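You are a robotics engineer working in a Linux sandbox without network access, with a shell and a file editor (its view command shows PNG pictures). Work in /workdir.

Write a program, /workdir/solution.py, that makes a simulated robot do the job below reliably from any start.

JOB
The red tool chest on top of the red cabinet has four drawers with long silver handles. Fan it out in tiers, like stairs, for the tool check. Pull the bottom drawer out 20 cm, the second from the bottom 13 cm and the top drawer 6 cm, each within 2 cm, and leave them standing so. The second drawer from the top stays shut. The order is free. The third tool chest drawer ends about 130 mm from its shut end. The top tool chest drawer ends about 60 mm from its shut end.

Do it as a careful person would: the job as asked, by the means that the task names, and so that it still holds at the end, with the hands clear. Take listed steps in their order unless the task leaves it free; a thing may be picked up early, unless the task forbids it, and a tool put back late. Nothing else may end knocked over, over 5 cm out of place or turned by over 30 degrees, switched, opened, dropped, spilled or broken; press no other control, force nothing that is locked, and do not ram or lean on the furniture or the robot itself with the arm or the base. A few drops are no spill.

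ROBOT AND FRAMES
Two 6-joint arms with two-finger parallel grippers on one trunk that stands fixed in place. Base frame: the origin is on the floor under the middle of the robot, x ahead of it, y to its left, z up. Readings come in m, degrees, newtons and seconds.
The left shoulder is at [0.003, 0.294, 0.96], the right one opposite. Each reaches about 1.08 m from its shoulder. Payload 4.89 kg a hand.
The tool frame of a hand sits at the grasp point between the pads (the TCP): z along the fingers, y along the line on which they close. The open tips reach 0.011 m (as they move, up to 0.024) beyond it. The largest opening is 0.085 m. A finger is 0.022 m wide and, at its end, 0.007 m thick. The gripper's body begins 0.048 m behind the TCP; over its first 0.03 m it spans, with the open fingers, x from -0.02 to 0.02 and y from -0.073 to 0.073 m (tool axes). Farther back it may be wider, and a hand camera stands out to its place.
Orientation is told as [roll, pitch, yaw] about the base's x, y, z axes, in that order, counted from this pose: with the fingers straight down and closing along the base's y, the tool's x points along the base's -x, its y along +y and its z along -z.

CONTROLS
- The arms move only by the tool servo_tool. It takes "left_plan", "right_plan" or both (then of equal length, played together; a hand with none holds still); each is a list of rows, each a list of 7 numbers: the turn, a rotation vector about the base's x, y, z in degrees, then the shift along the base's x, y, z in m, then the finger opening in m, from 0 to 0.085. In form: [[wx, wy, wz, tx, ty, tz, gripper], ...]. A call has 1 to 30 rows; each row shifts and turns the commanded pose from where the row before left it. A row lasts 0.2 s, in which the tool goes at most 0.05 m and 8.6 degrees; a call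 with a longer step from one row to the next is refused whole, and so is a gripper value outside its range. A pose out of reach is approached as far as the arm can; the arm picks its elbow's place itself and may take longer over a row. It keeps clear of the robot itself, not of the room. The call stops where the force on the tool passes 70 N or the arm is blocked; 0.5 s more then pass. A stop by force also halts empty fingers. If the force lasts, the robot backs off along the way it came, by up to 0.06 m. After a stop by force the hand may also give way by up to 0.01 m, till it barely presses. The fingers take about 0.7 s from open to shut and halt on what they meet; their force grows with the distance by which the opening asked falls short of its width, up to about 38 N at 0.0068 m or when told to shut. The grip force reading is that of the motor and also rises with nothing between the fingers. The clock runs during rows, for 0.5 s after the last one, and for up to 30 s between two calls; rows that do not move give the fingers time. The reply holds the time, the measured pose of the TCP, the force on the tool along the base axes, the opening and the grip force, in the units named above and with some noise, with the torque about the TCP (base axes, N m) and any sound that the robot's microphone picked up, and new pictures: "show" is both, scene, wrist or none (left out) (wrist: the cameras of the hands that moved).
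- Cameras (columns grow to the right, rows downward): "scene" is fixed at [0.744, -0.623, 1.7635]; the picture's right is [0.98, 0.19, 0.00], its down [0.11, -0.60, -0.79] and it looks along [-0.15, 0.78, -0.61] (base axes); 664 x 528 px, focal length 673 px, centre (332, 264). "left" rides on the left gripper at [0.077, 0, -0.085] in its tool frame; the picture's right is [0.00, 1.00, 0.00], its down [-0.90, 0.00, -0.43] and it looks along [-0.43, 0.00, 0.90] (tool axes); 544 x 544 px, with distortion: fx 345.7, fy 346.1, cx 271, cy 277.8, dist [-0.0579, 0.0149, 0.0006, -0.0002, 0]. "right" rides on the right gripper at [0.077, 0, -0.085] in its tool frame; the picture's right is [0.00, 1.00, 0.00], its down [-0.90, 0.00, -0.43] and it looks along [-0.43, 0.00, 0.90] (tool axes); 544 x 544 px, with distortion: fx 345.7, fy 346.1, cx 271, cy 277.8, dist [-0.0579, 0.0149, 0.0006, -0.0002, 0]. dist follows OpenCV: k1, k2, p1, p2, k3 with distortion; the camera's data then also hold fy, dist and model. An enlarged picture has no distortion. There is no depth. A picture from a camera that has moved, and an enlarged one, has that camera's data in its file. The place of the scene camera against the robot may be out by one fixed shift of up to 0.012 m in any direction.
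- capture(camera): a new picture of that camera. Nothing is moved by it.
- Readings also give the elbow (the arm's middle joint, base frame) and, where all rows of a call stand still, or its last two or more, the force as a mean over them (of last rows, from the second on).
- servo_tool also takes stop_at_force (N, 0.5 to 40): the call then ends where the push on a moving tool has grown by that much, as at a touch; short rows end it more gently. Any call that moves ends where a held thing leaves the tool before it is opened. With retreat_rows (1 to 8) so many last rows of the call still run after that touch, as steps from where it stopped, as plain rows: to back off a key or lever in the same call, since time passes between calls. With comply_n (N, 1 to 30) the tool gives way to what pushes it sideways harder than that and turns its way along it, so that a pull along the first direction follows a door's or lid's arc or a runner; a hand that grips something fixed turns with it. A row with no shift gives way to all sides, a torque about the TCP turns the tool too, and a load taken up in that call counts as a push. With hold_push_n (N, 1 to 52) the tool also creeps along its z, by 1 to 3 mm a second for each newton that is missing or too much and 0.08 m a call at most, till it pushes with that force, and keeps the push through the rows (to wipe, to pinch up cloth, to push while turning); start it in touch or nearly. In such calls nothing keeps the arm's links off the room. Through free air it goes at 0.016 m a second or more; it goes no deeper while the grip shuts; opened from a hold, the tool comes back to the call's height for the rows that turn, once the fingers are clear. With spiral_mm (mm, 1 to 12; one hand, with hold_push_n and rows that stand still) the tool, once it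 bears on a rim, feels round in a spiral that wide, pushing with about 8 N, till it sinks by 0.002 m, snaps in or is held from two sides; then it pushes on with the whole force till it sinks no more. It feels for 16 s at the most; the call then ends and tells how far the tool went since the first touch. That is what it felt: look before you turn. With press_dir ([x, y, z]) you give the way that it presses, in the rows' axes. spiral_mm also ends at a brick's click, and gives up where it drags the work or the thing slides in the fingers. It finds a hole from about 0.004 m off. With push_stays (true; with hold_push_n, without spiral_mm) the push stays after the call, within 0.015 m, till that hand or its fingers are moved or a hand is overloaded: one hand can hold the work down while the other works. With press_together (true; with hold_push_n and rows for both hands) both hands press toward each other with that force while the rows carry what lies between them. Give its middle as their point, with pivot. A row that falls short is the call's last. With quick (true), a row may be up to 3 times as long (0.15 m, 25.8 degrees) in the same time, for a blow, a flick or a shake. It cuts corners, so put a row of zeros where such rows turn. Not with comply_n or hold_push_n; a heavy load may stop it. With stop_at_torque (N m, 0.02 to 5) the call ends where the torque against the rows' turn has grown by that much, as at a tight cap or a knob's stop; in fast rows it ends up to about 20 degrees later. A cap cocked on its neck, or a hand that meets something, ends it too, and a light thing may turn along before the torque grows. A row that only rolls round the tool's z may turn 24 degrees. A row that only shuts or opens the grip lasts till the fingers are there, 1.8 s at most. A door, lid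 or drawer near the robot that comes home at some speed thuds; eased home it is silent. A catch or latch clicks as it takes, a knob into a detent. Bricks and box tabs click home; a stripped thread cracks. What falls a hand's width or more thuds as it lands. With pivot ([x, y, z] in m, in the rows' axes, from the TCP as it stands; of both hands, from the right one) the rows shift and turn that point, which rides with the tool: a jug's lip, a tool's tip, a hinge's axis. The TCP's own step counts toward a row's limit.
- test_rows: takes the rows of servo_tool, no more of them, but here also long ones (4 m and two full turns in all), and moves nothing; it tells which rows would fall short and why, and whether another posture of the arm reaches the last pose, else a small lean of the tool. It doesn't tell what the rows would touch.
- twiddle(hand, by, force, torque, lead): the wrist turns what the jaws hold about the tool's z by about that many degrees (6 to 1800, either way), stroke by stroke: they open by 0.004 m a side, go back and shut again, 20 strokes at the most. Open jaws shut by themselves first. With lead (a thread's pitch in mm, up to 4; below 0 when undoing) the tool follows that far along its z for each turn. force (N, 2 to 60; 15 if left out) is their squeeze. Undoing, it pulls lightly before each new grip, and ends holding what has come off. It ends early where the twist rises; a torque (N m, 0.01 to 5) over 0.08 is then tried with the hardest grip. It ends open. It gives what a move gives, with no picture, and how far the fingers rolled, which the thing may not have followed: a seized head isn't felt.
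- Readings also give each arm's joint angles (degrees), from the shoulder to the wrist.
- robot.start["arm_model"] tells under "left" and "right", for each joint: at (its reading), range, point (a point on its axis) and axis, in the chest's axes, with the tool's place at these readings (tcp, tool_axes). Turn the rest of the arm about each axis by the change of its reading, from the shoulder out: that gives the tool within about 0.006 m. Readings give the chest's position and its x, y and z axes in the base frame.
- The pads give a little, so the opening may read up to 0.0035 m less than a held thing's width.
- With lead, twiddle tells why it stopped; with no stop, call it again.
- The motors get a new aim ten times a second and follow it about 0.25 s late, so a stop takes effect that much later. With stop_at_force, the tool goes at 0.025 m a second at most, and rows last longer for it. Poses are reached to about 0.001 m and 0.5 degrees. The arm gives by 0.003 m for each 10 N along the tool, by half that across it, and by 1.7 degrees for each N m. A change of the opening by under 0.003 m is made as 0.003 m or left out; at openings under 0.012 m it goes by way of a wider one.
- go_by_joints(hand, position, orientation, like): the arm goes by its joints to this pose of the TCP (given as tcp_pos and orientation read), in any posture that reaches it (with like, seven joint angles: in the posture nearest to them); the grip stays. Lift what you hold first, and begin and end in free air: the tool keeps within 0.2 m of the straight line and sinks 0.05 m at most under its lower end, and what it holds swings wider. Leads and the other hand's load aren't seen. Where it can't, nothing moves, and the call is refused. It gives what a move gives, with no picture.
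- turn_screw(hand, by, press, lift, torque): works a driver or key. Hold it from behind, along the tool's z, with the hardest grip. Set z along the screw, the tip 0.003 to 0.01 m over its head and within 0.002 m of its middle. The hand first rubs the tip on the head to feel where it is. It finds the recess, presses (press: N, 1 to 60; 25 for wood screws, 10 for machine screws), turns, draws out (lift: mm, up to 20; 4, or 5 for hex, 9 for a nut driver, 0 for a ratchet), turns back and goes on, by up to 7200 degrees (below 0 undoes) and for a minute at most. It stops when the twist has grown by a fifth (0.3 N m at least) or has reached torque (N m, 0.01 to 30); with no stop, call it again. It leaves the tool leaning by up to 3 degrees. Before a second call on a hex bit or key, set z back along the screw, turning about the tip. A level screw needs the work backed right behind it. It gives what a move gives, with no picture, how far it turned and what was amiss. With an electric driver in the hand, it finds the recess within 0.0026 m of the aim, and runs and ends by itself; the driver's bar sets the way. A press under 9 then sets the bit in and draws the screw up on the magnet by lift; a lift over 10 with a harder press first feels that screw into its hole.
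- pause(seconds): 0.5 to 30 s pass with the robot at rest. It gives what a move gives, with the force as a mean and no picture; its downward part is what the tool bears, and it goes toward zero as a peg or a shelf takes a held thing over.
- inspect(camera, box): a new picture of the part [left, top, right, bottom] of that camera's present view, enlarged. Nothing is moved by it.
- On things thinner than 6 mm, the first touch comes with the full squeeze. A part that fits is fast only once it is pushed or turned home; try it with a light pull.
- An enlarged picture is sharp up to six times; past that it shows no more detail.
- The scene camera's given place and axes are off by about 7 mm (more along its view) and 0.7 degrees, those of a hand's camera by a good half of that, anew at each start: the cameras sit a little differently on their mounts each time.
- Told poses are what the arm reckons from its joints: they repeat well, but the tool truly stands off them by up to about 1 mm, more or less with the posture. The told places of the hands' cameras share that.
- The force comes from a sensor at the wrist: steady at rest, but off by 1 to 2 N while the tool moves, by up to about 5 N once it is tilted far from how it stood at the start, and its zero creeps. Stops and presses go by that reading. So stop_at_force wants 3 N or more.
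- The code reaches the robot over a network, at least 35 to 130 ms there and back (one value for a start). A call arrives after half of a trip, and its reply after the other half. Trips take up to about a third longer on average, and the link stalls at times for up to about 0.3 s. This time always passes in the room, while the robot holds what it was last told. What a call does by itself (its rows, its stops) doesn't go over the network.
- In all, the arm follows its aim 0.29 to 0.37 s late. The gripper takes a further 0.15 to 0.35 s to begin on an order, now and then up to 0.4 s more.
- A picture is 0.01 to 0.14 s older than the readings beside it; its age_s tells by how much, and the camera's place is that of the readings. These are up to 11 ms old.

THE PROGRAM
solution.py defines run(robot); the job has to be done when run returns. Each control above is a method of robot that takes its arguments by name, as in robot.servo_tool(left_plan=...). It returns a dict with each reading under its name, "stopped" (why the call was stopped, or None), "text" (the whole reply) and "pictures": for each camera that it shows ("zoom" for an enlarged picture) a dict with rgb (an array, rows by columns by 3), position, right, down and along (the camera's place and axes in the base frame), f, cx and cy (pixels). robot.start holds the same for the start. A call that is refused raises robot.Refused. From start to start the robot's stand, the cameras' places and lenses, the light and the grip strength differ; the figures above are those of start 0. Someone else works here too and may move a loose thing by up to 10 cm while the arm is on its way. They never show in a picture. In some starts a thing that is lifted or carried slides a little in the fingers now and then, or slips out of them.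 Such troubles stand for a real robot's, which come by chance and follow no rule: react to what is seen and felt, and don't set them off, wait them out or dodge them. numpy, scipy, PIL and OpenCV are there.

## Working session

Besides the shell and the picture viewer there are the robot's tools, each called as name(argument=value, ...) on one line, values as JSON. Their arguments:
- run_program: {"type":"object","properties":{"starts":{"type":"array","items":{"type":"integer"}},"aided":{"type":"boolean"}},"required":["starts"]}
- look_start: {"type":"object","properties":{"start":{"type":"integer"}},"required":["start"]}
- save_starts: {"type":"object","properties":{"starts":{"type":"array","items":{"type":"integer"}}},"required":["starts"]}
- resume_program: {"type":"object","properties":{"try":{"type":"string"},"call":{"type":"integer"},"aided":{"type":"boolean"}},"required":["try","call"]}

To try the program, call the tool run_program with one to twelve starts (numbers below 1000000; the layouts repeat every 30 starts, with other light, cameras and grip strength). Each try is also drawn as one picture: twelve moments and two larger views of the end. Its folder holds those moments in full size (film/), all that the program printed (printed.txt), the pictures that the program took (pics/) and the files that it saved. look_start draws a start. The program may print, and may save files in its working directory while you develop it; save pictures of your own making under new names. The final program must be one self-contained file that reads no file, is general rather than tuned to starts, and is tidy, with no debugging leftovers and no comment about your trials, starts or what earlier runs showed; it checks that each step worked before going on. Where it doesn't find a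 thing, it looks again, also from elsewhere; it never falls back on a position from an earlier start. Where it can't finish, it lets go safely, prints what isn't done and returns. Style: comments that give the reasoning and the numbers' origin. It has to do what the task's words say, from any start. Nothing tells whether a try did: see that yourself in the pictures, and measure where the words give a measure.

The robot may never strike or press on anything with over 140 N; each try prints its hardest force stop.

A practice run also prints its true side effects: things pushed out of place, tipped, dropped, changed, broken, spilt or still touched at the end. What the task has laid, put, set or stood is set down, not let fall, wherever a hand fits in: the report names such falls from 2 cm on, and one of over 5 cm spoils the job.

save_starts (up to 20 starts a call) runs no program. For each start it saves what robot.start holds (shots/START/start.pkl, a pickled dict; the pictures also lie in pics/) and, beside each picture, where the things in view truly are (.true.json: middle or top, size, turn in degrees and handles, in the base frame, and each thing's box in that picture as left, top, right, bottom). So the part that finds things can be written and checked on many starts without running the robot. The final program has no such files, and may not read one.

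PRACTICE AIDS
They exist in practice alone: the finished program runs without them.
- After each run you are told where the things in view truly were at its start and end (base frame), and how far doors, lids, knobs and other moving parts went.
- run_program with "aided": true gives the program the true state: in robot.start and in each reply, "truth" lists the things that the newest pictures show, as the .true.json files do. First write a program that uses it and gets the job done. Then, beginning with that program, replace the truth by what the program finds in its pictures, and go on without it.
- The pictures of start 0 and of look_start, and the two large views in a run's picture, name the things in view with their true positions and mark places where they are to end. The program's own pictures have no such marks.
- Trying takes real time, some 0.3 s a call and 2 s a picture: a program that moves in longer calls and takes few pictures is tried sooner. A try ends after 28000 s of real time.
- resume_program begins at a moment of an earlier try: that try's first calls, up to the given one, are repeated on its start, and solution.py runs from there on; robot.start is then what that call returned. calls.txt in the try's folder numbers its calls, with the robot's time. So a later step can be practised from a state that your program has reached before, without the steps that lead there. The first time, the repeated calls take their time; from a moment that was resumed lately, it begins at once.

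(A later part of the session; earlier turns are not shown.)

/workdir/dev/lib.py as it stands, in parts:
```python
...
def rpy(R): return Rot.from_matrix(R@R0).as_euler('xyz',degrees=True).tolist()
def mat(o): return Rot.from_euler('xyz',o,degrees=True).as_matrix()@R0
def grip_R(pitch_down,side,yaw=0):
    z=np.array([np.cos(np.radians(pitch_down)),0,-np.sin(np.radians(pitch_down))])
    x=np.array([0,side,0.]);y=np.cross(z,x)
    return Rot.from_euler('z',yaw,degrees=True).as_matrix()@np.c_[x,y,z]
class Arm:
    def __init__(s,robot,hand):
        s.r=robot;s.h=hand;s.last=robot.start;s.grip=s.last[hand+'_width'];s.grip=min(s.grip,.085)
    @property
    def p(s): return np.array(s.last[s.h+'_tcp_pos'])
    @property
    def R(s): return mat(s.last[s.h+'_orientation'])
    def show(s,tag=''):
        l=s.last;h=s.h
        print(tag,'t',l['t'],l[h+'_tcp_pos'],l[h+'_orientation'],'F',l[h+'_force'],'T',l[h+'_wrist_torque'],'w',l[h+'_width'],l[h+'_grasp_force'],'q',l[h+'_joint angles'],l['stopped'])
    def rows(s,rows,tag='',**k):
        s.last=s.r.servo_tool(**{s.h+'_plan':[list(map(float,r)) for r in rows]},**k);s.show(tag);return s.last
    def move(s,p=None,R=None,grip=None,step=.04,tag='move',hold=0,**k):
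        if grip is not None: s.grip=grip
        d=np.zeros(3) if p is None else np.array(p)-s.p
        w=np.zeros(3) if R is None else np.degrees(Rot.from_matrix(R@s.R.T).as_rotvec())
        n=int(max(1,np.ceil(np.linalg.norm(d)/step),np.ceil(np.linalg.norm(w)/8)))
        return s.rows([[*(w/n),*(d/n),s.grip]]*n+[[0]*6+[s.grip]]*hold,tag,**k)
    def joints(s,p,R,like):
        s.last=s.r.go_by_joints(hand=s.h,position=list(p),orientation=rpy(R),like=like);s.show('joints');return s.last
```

run_program(starts=[24], aided=true)

```text
start 24: the program ran to its end; ended at 85 s after 44 calls; force stops 3, the hardest at 91 N; side effects: none; picture: runs/005_start24/film.png
truly, at the start (base frame, m): bottom tool chest drawer middle [0.922, 0.0, 0.959], slid to 0.0 (shut 0.0, open 0.215); third tool chest drawer middle [0.926, 0.0, 1.041], slid to 0.0 (shut 0.0, open 0.215); top tool chest drawer middle [0.926, 0.0, 1.18], slid to 0.0 (shut 0.0, open 0.215)
truly, at the end (base frame, m): bottom tool chest drawer middle [0.806, 0.0, 0.959], slid to 0.1168 (shut 0.0, open 0.215); third tool chest drawer middle [0.926, 0.0, 1.041], slid to 0.0 (shut 0.0, open 0.215); top tool chest drawer middle [0.866, 0.0, 1.18], slid to 0.0592 (shut 0.0, open 0.215); spanner middle [0.875, -0.1, 0.939], turned -83.0 degrees; second tool chest drawer middle [0.926, 0.0, 1.111], slid to 0.0 (shut 0.0, open 0.215)
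truly, parts that move: bottom tool chest drawer slides from 0 (shut) to 215 (open) mm: 0 at the start, 0 to 203.8 on the way, 116.8 at the end; third tool chest drawer slides from 0 (shut) to 215 (open) mm: 0 at the start, 0 to 0 on the way, 0 at the end; top tool chest drawer slides from 0 (shut) to 215 (open) mm: 0 at the start, 0 to 59.2 on the way, 59.2 at the end; second tool chest drawer slides from 0 (shut) to 215 (open) mm: 0 at the start, 0 to 0 on the way, 0 at the end
, -0.48] w 0.0236 38.9 q [28.4, 35.1, 0.0, 55.8, 2.0, -118.6, -90.6] None
   truth [('bot', 0.1168), ('thi', 0.0), ('top', 0.0176), ('sec', 0.0), ('spa', [0.875, -0.1, 0.939])] ['stops so far: 3, the hardest at 91 N']
move t 71.6 [0.7582, 0.0004, 1.2058] [91.1, 0.0, -90.2] F [-1.1, 1.7, 9.5] T [0.3, 0.32, -0.26] w 0.0236 38.5 q [30.2, 30.1, 0.0, 63.8, 5.2, -120.4, -90.7] None
   truth [('bot', 0.1168), ('thi', 0.0), ('top', 0.0592), ('sec', 0.0), ('spa', [0.875, -0.1, 0.939])] ['stops so far: 3, the hardest at 91 N']
open t 73.6 [0.7582, 0.0004, 1.2059] [91.2, 0.0, -90.2] F [-2.9, 1.1, 0.0] T [0.08, -0.12, -0.23] w 0.0549 0.1 q [30.2, 30.0, 0.0, 63.9, 5.3, -120.4, -90.7] None
move t 75.8 [0.6967, 0.0004, 1.2014] [88.9, 0.3, -89.6] F [-3.4, 0.8, 0.3] T [0.07, -0.09, -0.23] w 0.0549 0.0 q [33.2, 23.9, 0.0, 72.3, 4.9, -122.9, -89.1] None
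   truth [('bot', 0.1168), ('thi', 0.0), ('top', 0.0592), ('sec', 0.0), ('spa', [0.875, -0.1, 0.939])] ['stops so far: 3, the hardest at 91 N']
move t 77.6 [0.5998, -0.0001, 1.2045] [89.9, -0.2, -90.0] F [-3.0, 1.3, -0.3] T [0.08, -0.16, -0.29] w 0.0549 0.1 q [39.6, 15.1, 0.0, 84.5, 9.5, -129.6, -90.2] None
   truth [('bot', 0.1168), ('thi', 0.0), ('top', 0.0592), ('sec', 0.0), ('spa', [0.875, -0.1, 0.939])] ['stops so far: 3, the hardest at 91 N']
move t 79.3 [0.5502, 0.0001, 1.2996] [90.0, 0.1, -90.0] F [-3.4, 1.1, -0.1] T [0.08, -0.14, -0.27] w 0.0849 0.1 q [43.5, 10.6, 0.0, 76.3, -3.1, -133.6, -89.9] None
   truth [('bot', 0.1168), ('thi', 0.0), ('top', 0.0592), ('sec', 0.0)] ['stops so far: 3, the hardest at 91 N']
move t 81.1 [0.55, -0.0005, 1.2001] [90.1, 0.2, -90.0] F [-3.1, 0.9, 0.4] T [0.08, -0.07, -0.22] w 0.0849 0.1 q [43.5, 11.4, 0.0, 89.9, 11.4, -133.5, -89.9] None
   truth [('bot', 0.1168), ('thi', 0.0), ('top', 0.0592), ('sec', 0.0), ('spa', [0.875, -0.1, 0.939])] ['stops so far: 3, the hardest at 91 N']
move t 82.9 [0.5499, 0.0011, 1.0997] [90.0, -0.3, -90.2] F [-3.2, 1.1, 0.5] T [0.07, -0.05, -0.25] w 0.0849 0.1 q [43.7, 16.0, 0.0, 99.5, 25.5, -133.9, -90.3] None
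   truth [('bot', 0.1168), ('thi', 0.0), ('top', 0.0592), ('sec', 0.0), ('spa', [0.875, -0.1, 0.939])] ['stops so far: 3, the hardest at 91 N']
move t 84.7 [0.5504, -0.0005, 1.0004] [90.2, 0.2, -89.8] F [-3.3, 1.2, 0.3] T [0.06, -0.07, -0.27] w 0.0849 0.0 q [43.3, 23.1, 0.0, 106.8, 40.2, -133.1, -90.0] None
   truth [('bot', 0.1168), ('thi', 0.0), ('top', 0.0592), ('spa', [0.875, -0.1, 0.939]), ('sec', 0.0)] ['stops so far: 3, the hardest at 91 N']
```

```bash
cd /workdir; cut -c1-260 runs/005_start24/printed.txt | sed -n 14,60p
```

```text
pull t 21.6 [0.8002, -0.0005, 0.9968] [90.7, 0.0, -90.1] F [2.0, 1.5, 4.5] T [0.01, -0.44, -0.5] w 0.0236 39.1 q [28.3, 42.6, 0.0, 74.7, 28.1, -118.3, -90.4] None
   truth [('bot', 0.0172), ('thi', 0.0), ('top', 0.0), ('sec', 0.0)] []
move t 26.7 [0.6176, -0.0008, 0.9967] [90.8, 0.0, -90.2] F [1.6, 0.0, 8.8] T [-0.12, -0.81, -0.29] w 0.0236 38.9 q [38.3, 27.9, 0.0, 100.4, 39.2, -128.5, -90.7] None
   truth [('bot', 0.1994), ('thi', 0.0), ('top', 0.0), ('spa', [0.791, -0.1, 0.939]), ('sec', 0.0)] []
open t 29.1 [0.6175, -0.0007, 0.9967] [91.0, 0.0, -90.3] F [-3.4, 0.7, -0.2] T [0.07, -0.15, -0.21] w 0.0549 0.1 q [38.4, 27.9, 0.0, 100.4, 39.6, -128.7, -90.8] None
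move t 31.1 [0.5561, -0.0002, 0.9932] [89.0, 0.5, -89.8] F [-3.0, 0.9, 0.3] T [0.09, -0.09, -0.23] w 0.0552 0.0 q [42.9, 24.0, 0.0, 105.9, 38.5, -132.6, -88.6] None
   truth [('bot', 0.1995), ('thi', 0.0), ('top', 0.0), ('spa', [0.791, -0.1, 0.939]), ('sec', 0.0)] []
move t 32.7 [0.5991, -0.0001, 0.9946] [89.7, -0.2, -90.0] F [-3.4, 1.2, -0.1] T [0.05, -0.15, -0.27] w 0.0549 0.0 q [39.6, 26.6, 0.0, 101.9, 38.2, -129.6, -89.9] None
   truth [('bot', 0.1995), ('thi', 0.0), ('top', 0.0), ('spa', [0.791, -0.1, 0.939]), ('sec', 0.0)] []
move t 34.4 [0.5989, -0.0, 1.018] [86.8, -0.2, -89.7] F [-2.9, -1.1, -5.2] T [0.08, -0.07, -0.19] w 0.0648 2.8 q [39.5, 24.4, 0.0, 99.1, 29.3, -129.1, -87.6] stopped in row 3 (right hand): the force on the tool passed its limit at 79 N (the readings are from a
move t 36.3 [0.7115, -0.0006, 1.017] [86.9, -0.1, -89.9] F [1.2, 1.5, -8.8] T [0.16, -0.3, -0.24] w 0.0635 1.7 q [32.4, 33.1, 0.0, 85.3, 24.7, -122.3, -88.2] stopped in row 6 (right hand): the force on the tool passed its limit at 79 N (the readings are from a
move t 37.5 [0.7145, -0.0006, 1.0137] [86.7, -0.3, -89.8] F [0.4, 0.4, -15.8] T [0.21, -0.23, -0.23] w 0.0567 6.8 q [32.3, 33.5, 0.0, 85.0, 24.7, -122.1, -88.3] stopped in row 2 (right hand): the force on the tool changed by as much as was asked; the commanded
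close t 39.8 [0.7107, -0.0006, 0.9983] [85.5, -0.1, -89.6] F [-6.3, 3.9, -42.7] T [0.8, 0.35, -0.43] w 0.0245 38.6 q [32.4, 34.0, 0.0, 85.8, 24.5, -121.9, -87.3] None
hold t 41.1 [0.7108, -0.0006, 0.9983] [85.5, 0.0, -89.6] F [-6.4, 3.8, -42.8] T [0.81, 0.34, -0.44] w 0.0245 38.4 q [32.4, 34.0, 0.0, 85.8, 24.5, -121.9, -87.2] None
   truth [('bot', 0.096), ('thi', 0.0), ('top', 0.0), ('spa', [0.896, -0.1, 0.939]), ('sec', 0.0)] ['stops so far: 2, the hardest at 79 N']
pull t 42.5 [0.7103, -0.0006, 0.9982] [85.6, 0.0, -89.6] F [-0.1, 3.2, -43.9] T [0.78, 0.03, -0.22] w 0.0245 38.8 q [32.4, 33.9, 0.0, 86.0, 24.9, -121.9, -87.3] None
   truth [('bot', 0.0964), ('thi', 0.0), ('top', 0.0), ('spa', [0.895, -0.1, 0.939]), ('sec', 0.0)] ['stops so far: 2, the hardest at 79 N']
pull t 43.9 [0.7073, -0.0006, 0.9983] [85.6, 0.0, -89.6] F [-0.3, 2.7, -44.8] T [0.79, -0.05, -0.14] w 0.0245 38.8 q [32.6, 33.7, 0.0, 86.4, 25.0, -122.0, -87.3] None
   truth [('bot', 0.0992), ('thi', 0.0), ('top', 0.0), ('spa', [0.893, -0.1, 0.939]), ('sec', 0.0)] ['stops so far: 2, the hardest at 79 N']
pull t 45.2 [0.7031, -0.0009, 0.9982] [85.6, 0.0, -89.6] F [0.0, 4.5, -45.1] T [0.84, 0.26, -0.42] w 0.0245 39.0 q [32.8, 33.3, 0.0, 87.0, 25.2, -122.3, -87.3] None
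   truth [('bot', 0.1035), ('thi', 0.0), ('top', 0.0), ('spa', [0.888, -0.1, 0.939]), ('sec', 0.0)] ['stops so far: 2, the hardest at 79 N']
pull t 46.6 [0.6933, -0.0007, 0.9982] [85.6, 0.0, -89.6] F [0.1, 4.4, -45.5] T [0.74, -0.13, -0.01] w 0.0245 38.6 q [33.3, 32.5, 0.0, 88.4, 25.8, -122.8, -87.2] None
   truth [('bot', 0.1134), ('thi', 0.0), ('top', 0.0), ('spa', [0.878, -0.1, 0.939]), ('sec', 0.0)] ['stops so far: 2, the hardest at 79 N']
move t 47.8 [0.6902, -0.0009, 0.9986] [83.8, 0.0, -89.4] F [-5.0, 2.5, -6.2] T [-0.02, -0.15, -0.16] w 0.0251 39.1 q [33.4, 32.3, 0.0, 87.5, 22.4, -122.5, -86.0] stopped in row 3 (right hand): the force on the tool passed its limit at 91 N (the readings are fr
   truth [('bot', 0.1168), ('thi', 0.0), ('top', 0.0), ('spa', [0.875, -0.1, 0.939]), ('sec', 0.0)] ['stops so far: 3, the hardest at 91 N', 'stopped in row 3 (right hand): the force on the tool passed its limit at 91 N (the readings are from after the stop); 
open t 49.9 [0.6902, -0.0009, 0.9986] [83.8, 0.2, -89.4] F [-3.8, 0.6, 0.3] T [0.05, -0.13, -0.18] w 0.0549 0.0 q [33.3, 32.3, 0.0, 87.5, 22.5, -122.5, -85.8] None
move t 51.8 [0.6298, -0.0011, 1.0003] [90.6, -0.3, -90.1] F [-3.4, 1.1, 0.5] T [0.07, -0.04, -0.25] w 0.0549 0.0 q [37.4, 28.3, 0.0, 98.8, 37.8, -127.6, -90.7] None
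   truth [('bot', 0.1168), ('thi', 0.0), ('top', 0.0), ('spa', [0.875, -0.1, 0.939]), ('sec', 0.0)] ['stops so far: 3, the hardest at 91 N']
move t 53.4 [0.6001, 0.0001, 1.064] [90.0, -0.1, -90.1] F [-3.6, 0.7, 0.0] T [0.06, -0.13, -0.2] w 0.0549 0.0 q [39.6, 21.5, 0.0, 97.8, 29.2, -129.7, -90.0] None
   truth [('bot', 0.1168), ('thi', 0.0), ('top', 0.0), ('spa', [0.875, -0.1, 0.939]), ('sec', 0.0)] ['stops so far: 3, the hardest at 91 N']
move t 55.2 [0.5994, 0.0003, 1.2043] [89.8, -0.1, -90.0] F [-3.2, 1.0, -0.2] T [0.06, -0.16, -0.25] w 0.0549 0.0 q [39.6, 15.1, 0.0, 84.4, 9.3, -129.6, -89.9] None
move t 57.1 [0.7581, -0.0005, 1.2037] [89.8, 0.0, -90.0] F [-3.9, 1.0, -0.4] T [0.06, -0.18, -0.25] w 0.0549 0.0 q [30.1, 30.3, 0.0, 63.0, 3.1, -120.1, -89.9] None
move t 60.7 [0.818, 0.0002, 1.2033] [90.2, 0.1, -90.0] F [-4.0, 0.7, -0.2] T [0.06, -0.13, -0.2] w 0.0549 0.1 q [27.6, 37.6, 0.0, 51.5, -0.6, -117.6, -90.0] None
close t 62.5 [0.8177, 0.0001, 1.2061] [90.9, 0.0, -90.1] F [-5.2, 0.6, 4.8] T [0.21, 0.07, -0.24] w 0.0236 38.5 q [27.6, 37.4, 0.0, 51.9, 0.3, -117.7, -90.5] None
hold t 63.8 [0.8178, 0.0001, 1.2061] [91.0, 0.0, -90.2] F [-4.9, 1.0, 3.6] T [-0.17, -1.05, -0.47] w 0.0236 39.0 q [27.6, 37.4, 0.0, 52.0, 0.5, -117.8, -90.6] None
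   truth [('bot', 0.1168), ('thi', 0.0), ('top', 0.0001), ('sec', 0.0), ('spa', [0.875, -0.1, 0.939])] ['stops so far: 3, the hardest at 91 N']
pull t 65.2 [0.8171, 0.0002, 1.2059] [91.0, 0.0, -90.2] F [1.4, 1.3, 3.0] T [-0.05, -0.96, -0.19] w 0.0236 38.6 q [27.7, 37.3, 0.0, 52.1, 0.5, -117.9, -90.6] None
   truth [('bot', 0.1168), ('thi', 0.0), ('top', 0.0008), ('sec', 0.0), ('spa', [0.875, -0.1, 0.939])] ['stops so far: 3, the hardest at 91 N']
pull t 66.5 [0.8156, 0.0002, 1.2059] [91.0, 0.0, -90.2] F [4.1, 2.3, 2.9] T [-0.06, -0.89, -0.53] w 0.0236 39.4 q [27.7, 37.1, 0.0, 52.5, 0.7, -117.9, -90.6] None
   truth [('bot', 0.1168), ('thi', 0.0), ('top', 0.0022), ('sec', 0.0), ('spa', [0.875, -0.1, 0.939])] ['stops so far: 3, the hardest at 91 N']
pull t 67.9 [0.8119, 0.0004, 1.2059] [91.0, 0.0, -90.2] F [4.1, 2.6, 4.3] T [-0.08, -0.86, -0.55] w 0.0236 39.0 q [27.9, 36.6, 0.0, 53.3, 1.1, -118.1, -90.6] None
   truth [('bot', 0.1168), ('thi', 0.0), ('top', 0.0058), ('sec', 0.0), ('spa', [0.875, -0.1, 0.939])] ['stops so far: 3, the hardest at 91 N']
pull t 69.3 [0.7997, 0.0001, 1.2059] [91.0, 0.0, -90.2] F [1.4, 3.0, 3.9] T [-0.29, -1.12, -0.48] w 0.0236 38.9 q [28.4, 35.1, 0.0, 55.8, 2.0, -118.6, -90.6] None
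   truth [('bot', 0.1168), ('thi', 0.0), ('top', 0.0176), ('sec', 0.0), ('spa', [0.875, -0.1, 0.939])] ['stops so far: 3, the hardest at 91 N']
move t 71.6 [0.7582, 0.0004, 1.2058] [91.1, 0.0, -90.2] F [-1.1, 1.7, 9.5] T [0.3, 0.32, -0.26] w 0.0236 38.5 q [30.2, 30.1, 0.0, 63.8, 5.2, -120.4, -90.7] None
   truth [('bot', 0.1168), ('thi', 0.0), ('top', 0.0592), ('sec', 0.0), ('spa', [0.875, -0.1, 0.939])] ['stops so far: 3, the hardest at 91 N']
open t 73.6 [0.7582, 0.0004, 1.2059] [91.2, 0.0, -90.2] F [-2.9, 1.1, 0.0] T [0.08, -0.12, -0.23] w 0.0549 0.1 q [30.2, 30.0, 0.0, 63.9, 5.3, -120.4, -90.7] None
```

View /workdir/runs/005_start24/film.png

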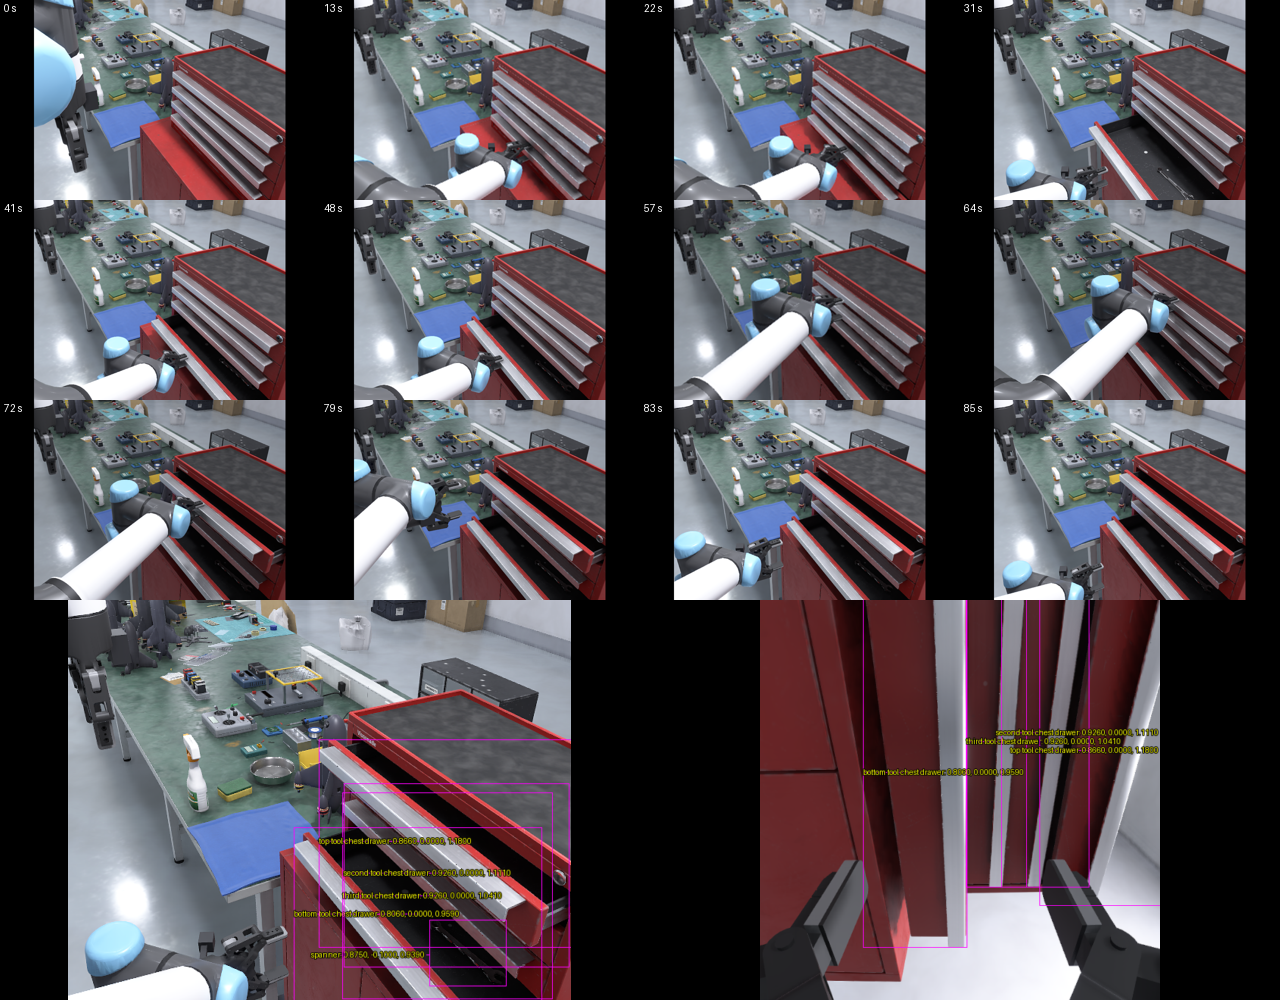

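```bash
cd /workdir; grep -o "stopped in.*" runs/005_start24/printed.txt | sort -u | cut -c1-600; python3 -c "
from PIL import Image
import pickle
P=pickle.load(open('runs/005_start24/e2.pkl','rb'))
idx=[0,1,2,3,4,5,18,19,20,21,15,16]
W=Image.new('RGB',(4*544,3*544))
for i,k in enumerate(idx): W.paste(Image.fromarray(P[k]['rgb']).rotate(90),((i%4)*544,(i//4)*544))
W.resize((1632,1224)).save('pics/e2.png')"
```

```text
stopped in row 2 (right hand): the force on the tool changed by as much as was asked; the commanded pose now lies on the row's line, as far along as the tool got
stopped in row 3 (right hand): the force on the tool passed its limit at 79 N (the readings are from after the stop); the commanded pose is now the measured one
stopped in row 3 (right hand): the force on the tool passed its limit at 91 N (the readings are from after the stop); the commanded pose is now the measured one
stopped in row 3 (right hand): the force on the tool passed its limit at 91 N (the readings are from after the stop); the commanded pose is now the measured one']
stopped in row 6 (right hand): the force on the tool passed its limit at 79 N (the readings are from after the stop); the commanded pose is now the measured one
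```

View /workdir/pics/e2.png

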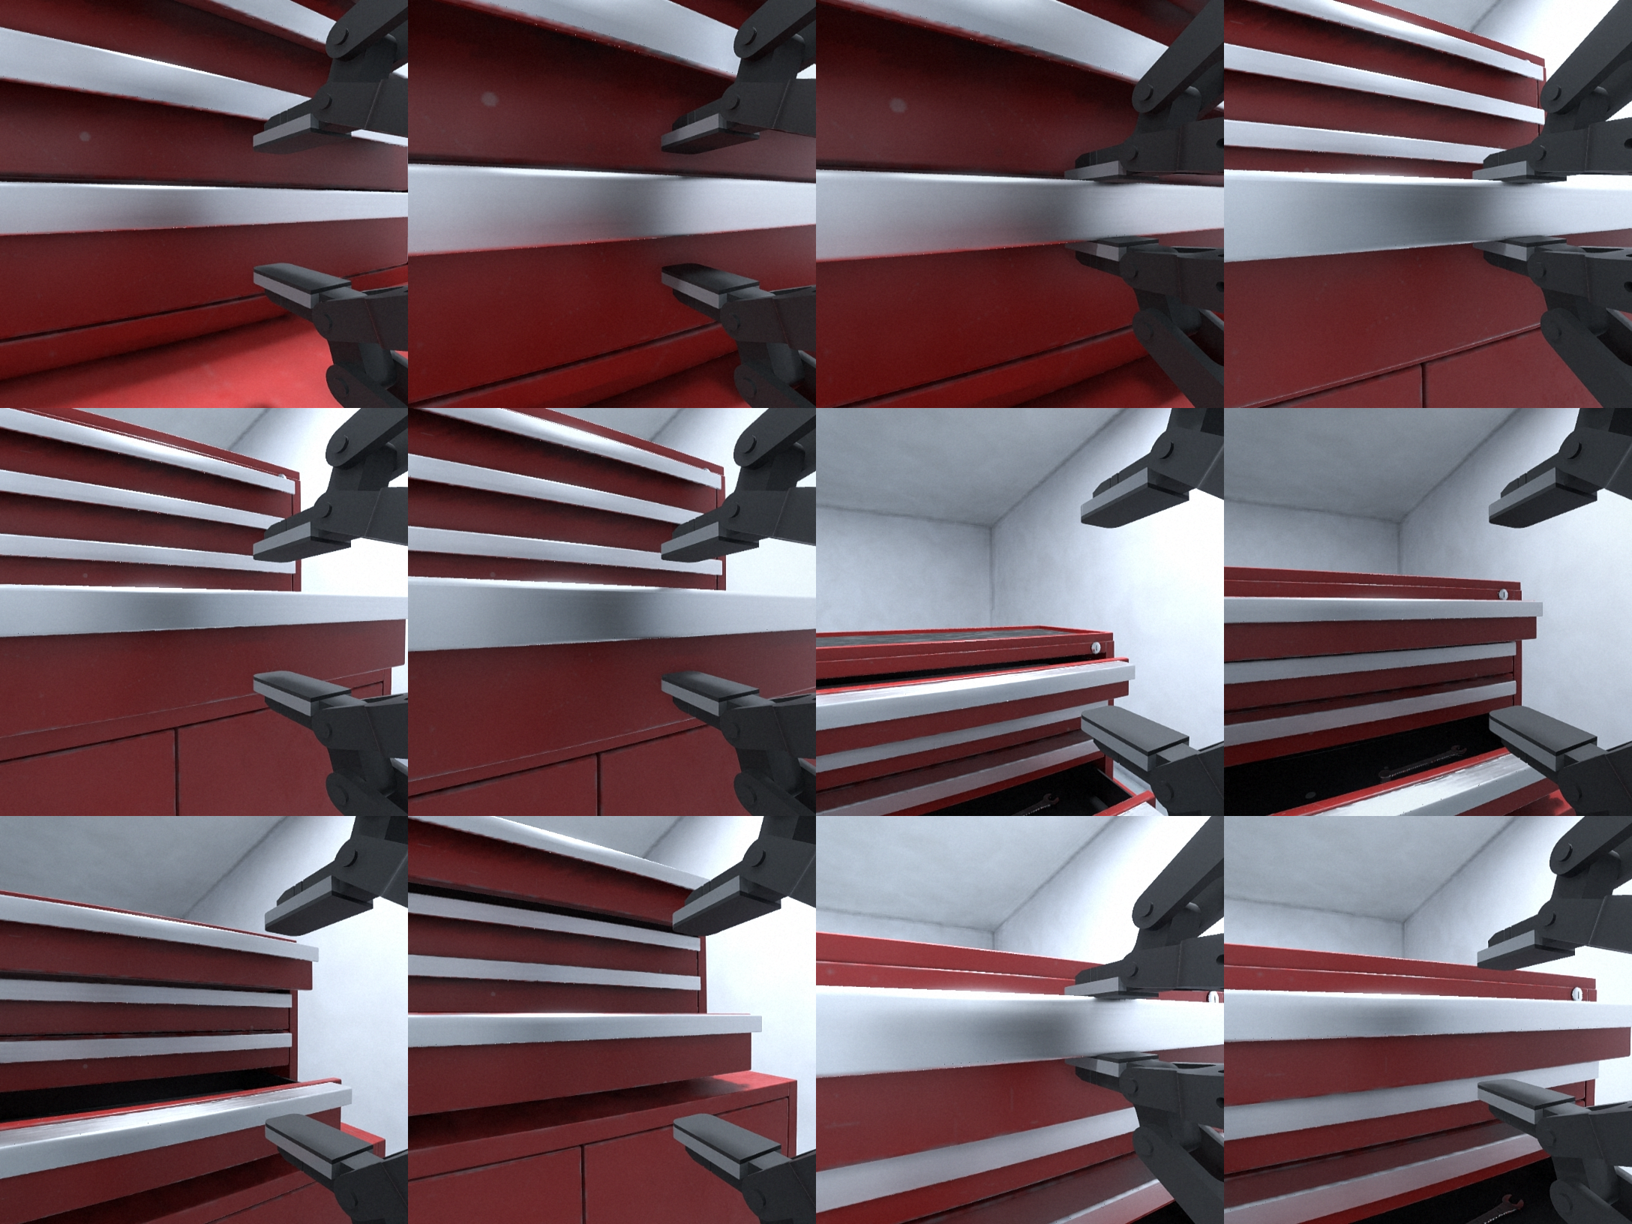

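```bash
cd /workdir; python3 - <<'EOF'
s=open('dev/lib.py').read()
i=s.index('class Arm')
s=s[:i]+'''class Arm:
    def __init__(s,robot,hand):
        s.r=robot;s.h=hand;s.last=robot.start;s.grip=min(s.last[hand+'_width'],.085);s.cp=s.p;s.cR=s.R
    @property
    def p(s): return np.array(s.last[s.h+'_tcp_pos'])
    @property
    def R(s): return mat(s.last[s.h+'_orientation'])
    def show(s,tag=''):
        l=s.last;h=s.h
        print(tag,'t',l['t'],l[h+'_tcp_pos'],l[h+'_orientation'],'F',l.get(h+'_mean force',l[h+'_force']),'T',l[h+'_wrist_torque'],'w',l[h+'_width'],l[h+'_grasp_force'],(l['stopped'] or '')[:70],[(t['name'][:3],t.get('now')) for t in l.get('truth',[])])
    def rows(s,rows,tag='',**k):
        s.last=s.r.servo_tool(**{s.h+'_plan':[list(map(float,r)) for r in rows]},**k);s.show(tag)
        for r in rows:
            s.cp=s.cp+r[3:6];s.cR=Rot.from_rotvec(r[:3],degrees=True).as_matrix()@s.cR
        if s.last['stopped']:
            s.cp=s.p
            if 'measured one' in s.last['stopped']: s.cR=s.R
        return s.last
    def move(s,p=None,R=None,grip=None,step=.04,tag='move',hold=0,**k):
        if grip is not None: s.grip=grip
        d=np.zeros(3) if p is None else np.array(p)-s.cp
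        w=np.zeros(3) if R is None else np.degrees(Rot.from_matrix(R@s.cR.T).as_rotvec())
        n=int(max(1,np.ceil(np.linalg.norm(d)/step),np.ceil(np.linalg.norm(w)/8)))
        return s.rows([[*(w/n),*(d/n),s.grip]]*n+[[0]*6+[s.grip]]*hold,tag,**k)
    def probe(s,d,tag):
        p0=s.cp.copy()
        r=s.move(p0+d,step=max(.001,np.linalg.norm(d)/29.5),stop_at_force=4,tag='PROBE '+tag)
        print('    travelled',(s.p-p0).round(4))
        s.move(p0,step=.005,tag='back',hold=2)
    def joints(s,p,R,like):
        s.last=s.r.go_by_joints(hand=s.h,position=list(p),orientation=rpy(R),like=like);s.show('joints');s.cp=np.array(p);s.cR=R;return s.last
'''
open('dev/lib.py','w').write(s)
EOF
cat > dev/e3.py <<'EOF'
def run(robot):
    a=Arm(robot,'right')
    T={t['name'].split()[0]:t for t in robot.start['truth']}
    G=grip_R(0,1)
    a.joints([.55,-.15,1.25],G,[35,10,0,90,0,-125,-90])
    h=np.array(T['bottom']['handles'][0]);X=h[0];Z=.9965
    a.move([X-.1,0,Z],G,grip=0,hold=4)
    a.move([X-.04,0,Z],hold=3)
    a.probe(np.array([.03,0,0]),'lip front')
    a.move([X-.04,0,Z+.035],hold=3)
    a.move([X-.01,0,Z+.035],hold=3,step=.01)
    a.probe(np.array([.03,0,0]),'face')
    a.probe(np.array([0,0,-.03]),'plate top')
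    a.probe(np.array([0,0,.03]),'next lip bottom')
    a.move([X-.06,0,Z+.035],hold=3)
    a.move([X-.06,0,Z],grip=.055,hold=4)
    a.move([X,0,Z],step=.01,hold=2)
    a.move(grip=0,tag='close')
    a.move([X-.2,0,Z],step=.01,hold=3,show='both')
    a.move(grip=.055,tag='open')
    a.move([X-.26,0,Z],step=.02)
    a.move([X-.26,0,1.13],step=.03)
    Z3=Z+.0697
    for pd in (20,):
        P=grip_R(pd,1);z=P[:,2]
        g=np.array([X-.004,0,Z3+.006])
        a.move(g-.1*z+[0,0,.01],P,grip=.046,hold=2)
        a.move(g-.04*z,P,hold=2,show='both')
        a.move(g,P,step=.004,stop_at_force=4,hold=2,show='both',tag='enter')
        a.probe(np.array([0,0,.02]),'up')
        a.probe(np.array([0,0,-.02]),'down')
        a.probe(np.array([.02,0,0]),'in')
        a.move(grip=0,tag='close');a.move(hold=3,show='both')
        for k in (.01,.04,.07,.1,.13):
            a.move(g-[k,0,0],step=.005,hold=3,tag='pull',show='both',stop_at_force=20)
        a.move(grip=.046,tag='open');a.move(hold=3,show='both')
        a.probe(np.array([0,0,-.02]),'down')
        a.move(a.cp-.045*z,step=.005,hold=3,stop_at_force=5,tag='leave',show='both')
        a.probe(np.array([0,0,-.05]),'down')
    a.move(a.cp+[-.05,0,.05],hold=2,show='both')
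EOF
cat dev/lib.py dev/e3.py > solution.py
```

```text
(no output)
```

run_program(starts=[24], aided=true)

```text
start 24: the program ran to its end; ended at 111 s after 45 calls; force stops 0; side effects: none; picture: runs/006_start24/film.png
truly, at the start (base frame, m): bottom tool chest drawer middle [0.922, 0.0, 0.959], slid to 0.0 (shut 0.0, open 0.215); third tool chest drawer middle [0.926, 0.0, 1.041], slid to 0.0 (shut 0.0, open 0.215); top tool chest drawer middle [0.926, 0.0, 1.18], slid to 0.0 (shut 0.0, open 0.215)
truly, at the end (base frame, m): bottom tool chest drawer middle [0.724, 0.0, 0.959], slid to 0.1987 (shut 0.0, open 0.215); third tool chest drawer middle [0.799, 0.0, 1.041], slid to 0.1269 (shut 0.0, open 0.215); top tool chest drawer middle [0.926, 0.0, 1.18], slid to 0.0 (shut 0.0, open 0.215); spanner middle [0.791, -0.1, 0.939], turned -84.0 degrees; hex key set middle [0.863, 0.1, 1.04], turned -78.0 degrees; second tool chest drawer middle [0.926, 0.0, 1.111], slid to -0.0 (shut 0.0, open 0.215)
truly, parts that move: bottom tool chest drawer slides from 0 (shut) to 215 (open) mm: 0 at the start, 0 to 198.7 on the way, 198.7 at the end; third tool chest drawer slides from 0 (shut) to 215 (open) mm: 0 at the start, 0 to 126.9 on the way, 126.9 at the end; top tool chest drawer slides from 0 (shut) to 215 (open) mm: 0 at the start, 0 to 0 on the way, 0 at the end; second tool chest drawer slides from 0 (shut) to 215 (open) mm: 0 at the start, 0 to 0 on the way, -0 at the end
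13] [71.5, -0.2, -90.3] F [0.13, 1.85, -0.55] T [-0.41, -1.16, -0.46] w 0.0295 38.8  [('bot', 0.1987), ('thi', 0.0669), ('top', 0.0), ('spa', None), ('sec', -0.0), ('hex', None)]
pull t 87.2 [0.715, 0.0002, 1.0713] [71.4, -0.2, -90.3] F [-0.08, 1.21, 0.01] T [-0.21, -0.9, -0.39] w 0.0295 38.8  [('bot', 0.1987), ('thi', 0.0975), ('top', 0.0), ('spa', None), ('hex', None), ('sec', -0.0)]
pull t 89.8 [0.6855, 0.0003, 1.0713] [71.5, -0.2, -90.3] F [-0.17, 0.63, 0.12] T [-0.12, -0.73, -0.43] w 0.0295 38.6  [('bot', 0.1987), ('thi', 0.1268), ('top', 0.0), ('spa', None), ('hex', None), ('sec', -0.0)]
open t 91.2 [0.6843, -0.0001, 1.0729] [69.9, 0.1, -89.8] F [-2.31, 0.75, -1.69] T [0.0, -0.19, -0.23] w 0.0459 0.1  [('bot', 0.1987), ('thi', 0.1269), ('top', 0.0), ('spa', None), ('hex', None), ('sec', -0.0)]
move t 92.7 [0.6843, -0.0001, 1.0728] [69.9, 0.1, -89.8] F [-2.74, 0.95, 0.27] T [0.0, -0.18, -0.22] w 0.0459 0.1  [('bot', 0.1987), ('thi', 0.1269), ('top', 0.0), ('spa', None), ('hex', None), ('sec', -0.0)]
PROBE down t 96.1 [0.6842, -0.0002, 1.0632] [70.3, 0.1, -89.9] F [-2.4, 1.1, 1.1] T [0.0, -0.23, -0.23] w 0.0465 0.6 stopped in row 14 (right hand): the force on the tool changed by as mu [('bot', 0.1987), ('thi', 0.1269), ('top', 0.0), ('spa', None), ('hex', None), ('sec', -0.0)]
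    travelled [ 0.0002 -0.0002 -0.009 ]
back t 97.7 [0.6839, -0.0005, 1.0715] [70.2, 0.1, -89.9] F [-3.43, 0.91, 0.0] T [0.02, -0.24, -0.2] w 0.0459 0.1  [('bot', 0.1987), ('thi', 0.1269), ('top', 0.0), ('spa', None), ('hex', None), ('sec', -0.0)]
leave t 101.0 [0.642, -0.0, 1.0871] [70.2, 0.1, -89.9] F [-2.81, 0.56, 0.09] T [0.05, -0.22, -0.18] w 0.0459 0.1  [('bot', 0.1987), ('thi', 0.1269), ('top', 0.0), ('spa', None), ('hex', None), ('sec', -0.0)]
PROBE down t 106.9 [0.6423, 0.0001, 1.0465] [70.2, 0.1, -89.9] F [-2.9, 1.2, 1.9] T [0.0, -0.1, -0.23] w 0.0459 0.0 stopped in row 26 (right hand): the force on the tool changed by as mu [('bot', 0.1987), ('thi', 0.1269), ('top', 0.0), ('spa', None), ('hex', None), ('sec', -0.0)]
    travelled [ 0.0006  0.0001 -0.0411]
back t 109.8 [0.6414, 0.0001, 1.0884] [70.2, 0.1, -89.9] F [-3.17, 0.81, 0.19] T [-0.01, -0.23, -0.24] w 0.0459 0.1  [('bot', 0.1987), ('thi', 0.1269), ('top', 0.0), ('spa', None), ('hex', None), ('sec', -0.0)]
move t 111.4 [0.5911, 0.0003, 1.1382] [70.2, 0.1, -89.9] F [-3.32, 0.41, 1.04] T [0.02, -0.17, -0.19] w 0.0459 0.1  [('bot', 0.1987), ('thi', 0.1269), ('top', 0.0), ('spa', None), ('hex', None), ('sec', -0.0)]
```

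```bash
cd /workdir; cut -c1-190 runs/006_start24/printed.txt | head -48; python3 -c "
from PIL import Image
import glob
fs=sorted(glob.glob('runs/006_start24/pics/*scene.png'))
print(fs)
W=Image.new('RGB',(3*660,2*600))
for i,k in enumerate([3,4,6,9,10,11]): W.paste(Image.open(fs[k]).crop((140,228,470,528)).resize((660,600),Image.LANCZOS),((i%3)*660,(i//3)*600))
W.save('pics/e3.png')"
```

```text
joints t 4.9 [0.55, -0.1498, 1.2503] [90.1, -0.1, -90.0] F [-2.7, 1.1, 0.0] T [0.07, -0.09, -0.26] w 0.0853 0.0  [('bot', 0.0), ('thi', 0.0), ('top', 0.0), ('sec', 0.0)]
move t 8.3 [0.7177, 0.0001, 0.9959] [89.9, -0.1, -89.9] F [-3.19, 0.82, 0.3] T [0.07, -0.06, -0.17] w 0.0 31.5  [('bot', 0.0), ('thi', 0.0), ('top', 0.0), ('sec', 0.0)]
move t 10.0 [0.7778, 0.0001, 0.9962] [89.9, -0.1, -89.9] F [-2.93, 1.17, -0.07] T [0.07, -0.13, -0.27] w 0.0 31.8  [('bot', 0.0), ('thi', 0.0), ('top', 0.0), ('sec', 0.0)]
PROBE lip front t 13.8 [0.7915, 0.0004, 0.996] [89.9, -0.1, -89.9] F [-3.9, 0.6, 0.4] T [0.05, -0.11, -0.22] w 0.0 31.9 stopped in row 16 (right hand): the force on the tool changed by as mu
    travelled [ 0.0135  0.0004 -0.0005]
back t 15.6 [0.7776, -0.0001, 0.9967] [89.9, -0.1, -89.9] F [-2.9, 1.13, 0.01] T [0.08, -0.1, -0.27] w 0.0 31.7  [('bot', -0.0), ('thi', 0.0), ('top', 0.0), ('sec', 0.0)]
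move t 17.1 [0.7777, -0.0001, 1.0315] [89.9, -0.1, -89.9] F [-3.22, 0.85, 0.15] T [0.05, -0.12, -0.28] w 0.0 32.0  [('bot', -0.0), ('thi', 0.0), ('top', 0.0), ('sec', 0.0)]
move t 19.3 [0.8077, -0.0, 1.0319] [89.9, -0.1, -89.9] F [-3.58, 1.03, -0.01] T [0.06, -0.15, -0.26] w 0.0 31.7  [('bot', -0.0), ('thi', 0.0), ('top', 0.0), ('sec', 0.0)]
PROBE face t 23.9 [0.8253, 0.0003, 1.0315] [89.9, -0.1, -89.9] F [-3.9, 0.9, 0.7] T [0.06, -0.03, -0.25] w 0.0 31.0 stopped in row 20 (right hand): the force on the tool changed by as mu [('
    travelled [0.0173 0.0003 0.    ]
back t 25.8 [0.8081, -0.0009, 1.0316] [89.9, -0.1, -89.9] F [-3.31, 0.99, 0.0] T [0.09, -0.13, -0.25] w 0.0 31.4  [('bot', -0.0), ('thi', -0.0), ('top', 0.0), ('sec', 0.0)]
PROBE plate top t 29.3 [0.808, -0.0003, 1.0213] [89.9, -0.1, -89.9] F [-3.6, 1.3, 1.0] T [0.07, -0.07, -0.28] w 0.0 31.3 stopped in row 14 (right hand): the force on the tool changed by as m
    travelled [ 0.     -0.0003 -0.0102]
back t 31.1 [0.8082, -0.0005, 1.0317] [89.9, -0.1, -89.9] F [-3.57, 0.9, -0.19] T [0.07, -0.14, -0.23] w 0.0 31.3  [('bot', 0.0), ('thi', -0.0), ('top', 0.0), ('sec', 0.0)]
PROBE next lip bottom t 34.5 [0.8083, -0.0005, 1.0418] [89.9, 0.0, -89.9] F [-3.4, 1.3, -3.2] T [0.08, -0.25, -0.32] w 0.0 31.4 stopped in row 14 (right hand): the force on the tool changed 
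    travelled [ 0.0003 -0.0005  0.0103]
back t 36.3 [0.8078, 0.0008, 1.0317] [89.9, -0.1, -89.9] F [-3.41, 1.5, -0.07] T [0.06, -0.17, -0.34] w 0.0 31.5  [('bot', 0.0), ('thi', -0.0), ('top', 0.0), ('sec', 0.0)]
move t 38.0 [0.7576, 0.0002, 1.0323] [89.9, -0.1, -89.9] F [-3.49, 0.77, 0.1] T [0.07, -0.09, -0.24] w 0.0 31.7  [('bot', 0.0), ('thi', -0.0), ('top', 0.0), ('sec', 0.0)]
move t 39.8 [0.758, 0.0003, 0.997] [90.0, 0.0, -89.9] F [-3.23, 1.22, 0.21] T [0.05, -0.1, -0.25] w 0.0555 0.0  [('bot', 0.0), ('thi', -0.0), ('top', 0.0), ('sec', 0.0)]
move t 42.1 [0.8178, 0.0002, 0.9963] [90.0, 0.0, -89.9] F [-3.73, 1.08, 0.37] T [0.06, -0.02, -0.23] w 0.0555 0.0  [('bot', 0.0), ('thi', -0.0), ('top', 0.0), ('sec', 0.0)]
close t 43.7 [0.8177, 0.0002, 0.9967] [90.7, 0.0, -89.9] F [-4.18, 0.87, 0.75] T [-0.12, -1.1, 0.03] w 0.0236 39.2  [('bot', 0.0001), ('thi', -0.0), ('top', 0.0), ('sec', 0.0)]
move t 49.3 [0.6192, 0.0002, 0.9966] [90.8, 0.0, -90.1] F [-0.04, -0.44, -0.17] T [0.12, -0.7, -0.76] w 0.0236 39.3  [('bot', 0.1986), ('thi', -0.0), ('top', 0.0), ('spa', None), ('sec', 0.0
open t 50.9 [0.6184, 0.0002, 0.9971] [90.0, 0.1, -90.1] F [-2.28, 0.33, -0.73] T [0.07, -0.18, -0.22] w 0.0552 0.1  [('bot', 0.1987), ('thi', -0.0), ('top', 0.0), ('spa', None), ('sec', 0.0)
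move t 52.5 [0.5582, 0.0, 0.9968] [90.0, 0.1, -90.1] F [-3.3, 0.7, -0.3] T [0.09, -0.18, -0.2] w 0.0552 0.1  [('bot', 0.1987), ('thi', -0.0), ('top', 0.0), ('spa', None), ('sec', 0.0)]
move t 54.2 [0.558, 0.0005, 1.1298] [89.9, 0.1, -90.1] F [-3.3, 0.6, -0.6] T [0.07, -0.22, -0.19] w 0.0552 0.1  [('bot', 0.1987), ('thi', -0.0), ('top', 0.0), ('spa', None), ('sec', 0.0)]
move t 56.4 [0.7206, 0.0002, 1.1166] [70.1, 0.0, -90.2] F [-3.22, 0.68, 0.58] T [0.02, -0.17, -0.16] w 0.0459 0.1  [('bot', 0.1987), ('thi', -0.0), ('top', 0.0), ('sec', 0.0), ('spa', None)]
move t 57.9 [0.7771, 0.0006, 1.0859] [70.1, 0.0, -90.2] F [-2.83, 1.08, 0.37] T [0.02, -0.15, -0.15] w 0.0459 0.0  [('bot', 0.1987), ('thi', -0.0), ('top', 0.0), ('sec', 0.0), ('spa', None),
enter t 61.1 [0.8148, 0.0005, 1.0721] [70.1, 0.0, -90.2] F [-3.47, 0.37, 0.59] T [0.0, -0.18, -0.16] w 0.0459 0.0  [('bot', 0.1987), ('thi', -0.0), ('top', 0.0), ('sec', 0.0), ('spa', None)]
PROBE up t 63.9 [0.8146, 0.0005, 1.0795] [70.1, 0.0, -90.2] F [-4.1, 0.3, -1.8] T [0.0, -0.22, -0.16] w 0.0465 1.0 stopped in row 11 (right hand): the force on the tool changed by as mu [('b
    travelled [0.0006 0.0005 0.0073]
back t 65.4 [0.8142, 0.0001, 1.0722] [70.1, 0.0, -90.2] F [-3.11, 0.65, -0.04] T [0.0, -0.22, -0.19] w 0.0459 0.0  [('bot', 0.1987), ('thi', -0.0), ('top', 0.0), ('sec', 0.0), ('spa', None)]
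PROBE down t 68.7 [0.8144, -0.0, 1.0633] [70.4, 0.0, -90.2] F [-2.8, 0.7, 1.7] T [0.01, -0.14, -0.18] w 0.0465 0.5 stopped in row 13 (right hand): the force on the tool changed by as mu [('b
    travelled [ 0.0004 -0.     -0.0089]
back t 70.2 [0.8145, -0.0, 1.0717] [70.3, 0.0, -90.2] F [-3.15, 0.67, -0.02] T [0.01, -0.24, -0.18] w 0.0459 0.0  [('bot', 0.1987), ('thi', 0.0), ('top', 0.0), ('sec', 0.0), ('spa', None)]
PROBE in t 72.5 [0.8194, 0.0, 1.0716] [70.4, 0.0, -90.2] F [-3.8, 0.3, -0.1] T [0.02, -0.25, -0.14] w 0.0459 0.0 stopped in row 8 (right hand): the force on the tool changed by as muc [('bot
    travelled [ 0.0054  0.     -0.0006]
back t 74.0 [0.8143, 0.0006, 1.0724] [70.3, 0.0, -90.2] F [-2.97, 0.63, 0.27] T [0.03, -0.2, -0.17] w 0.0459 0.1  [('bot', 0.1987), ('thi', 0.0), ('top', 0.0), ('sec', -0.0), ('spa', None)]
close t 75.6 [0.8139, 0.0005, 1.0716] [70.6, -0.1, -90.2] F [-4.51, 0.04, 0.19] T [-0.05, -0.56, -0.01] w 0.0304 38.7  [('bot', 0.1987), ('thi', -0.0), ('top', 0.0), ('sec', -0.0), ('spa', N
move t 77.1 [0.8137, 0.0005, 1.0715] [71.1, -0.1, -90.3] F [-6.7, -0.62, 0.37] T [-0.31, -1.27, -0.4] w 0.0301 38.5  [('bot', 0.1987), ('thi', -0.0), ('top', 0.0), ('sec', -0.0), ('spa', Non
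pull t 79.1 [0.8092, 0.0005, 1.0712] [71.5, -0.2, -90.3] F [7.82, 2.96, 0.77] T [-0.01, -0.59, -0.12] w 0.0301 38.7  [('bot', 0.1987), ('thi', 0.0042), ('top', 0.0), ('sec', -0.0), ('spa', N
pull t 81.9 [0.7761, 0.0003, 1.0712] [71.5, -0.2, -90.3] F [-0.03, 0.82, -0.05] T [-0.46, -1.24, -0.59] w 0.0295 38.5  [('bot', 0.1987), ('thi', 0.0368), ('top', 0.0), ('sec', -0.0), ('spa',
pull t 84.5 [0.746, 0.0002, 1.0713] [71.5, -0.2, -90.3] F [0.13, 1.85, -0.55] T [-0.41, -1.16, -0.46] w 0.0295 38.8  [('bot', 0.1987), ('thi', 0.0669), ('top', 0.0), ('spa', None), ('sec', -
pull t 87.2 [0.715, 0.0002, 1.0713] [71.4, -0.2, -90.3] F [-0.08, 1.21, 0.01] T [-0.21, -0.9, -0.39] w 0.0295 38.8  [('bot', 0.1987), ('thi', 0.0975), ('top', 0.0), ('spa', None), ('hex', No
pull t 89.8 [0.6855, 0.0003, 1.0713] [71.5, -0.2, -90.3] F [-0.17, 0.63, 0.12] T [-0.12, -0.73, -0.43] w 0.0295 38.6  [('bot', 0.1987), ('thi', 0.1268), ('top', 0.0), ('spa', None), ('hex', 
open t 91.2 [0.6843, -0.0001, 1.0729] [69.9, 0.1, -89.8] F [-2.31, 0.75, -1.69] T [0.0, -0.19, -0.23] w 0.0459 0.1  [('bot', 0.1987), ('thi', 0.1269), ('top', 0.0), ('spa', None), ('hex', No
move t 92.7 [0.6843, -0.0001, 1.0728] [69.9, 0.1, -89.8] F [-2.74, 0.95, 0.27] T [0.0, -0.18, -0.22] w 0.0459 0.1  [('bot', 0.1987), ('thi', 0.1269), ('top', 0.0), ('spa', None), ('hex', Non
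PROBE down t 96.1 [0.6842, -0.0002, 1.0632] [70.3, 0.1, -89.9] F [-2.4, 1.1, 1.1] T [0.0, -0.23, -0.23] w 0.0465 0.6 stopped in row 14 (right hand): the force on the tool changed by as mu [(
    travelled [ 0.0002 -0.0002 -0.009 ]
['runs/006_start24/pics/000_scene.png', 'runs/006_start24/pics/025_scene.png', 'runs/006_start24/pics/031_scene.png', 'runs/006_start24/pics/032_scene.png', 'runs/006_start24/pics/042_scene.png', 'runs/006_start24/pics/043_scene.png', 'runs/006_start24/pics/044_scene.png', 'runs/006_start24/pics/045_scene.png', 'runs/006_start24/pics/046_scene.png', 'runs/006_start24/pics/047_scene.png', 'runs/006_start24/pics/049_scene.png', 'runs/006_start24/pics/052_scene.png', 'runs/006_start24/pics/056_scene.png']
```

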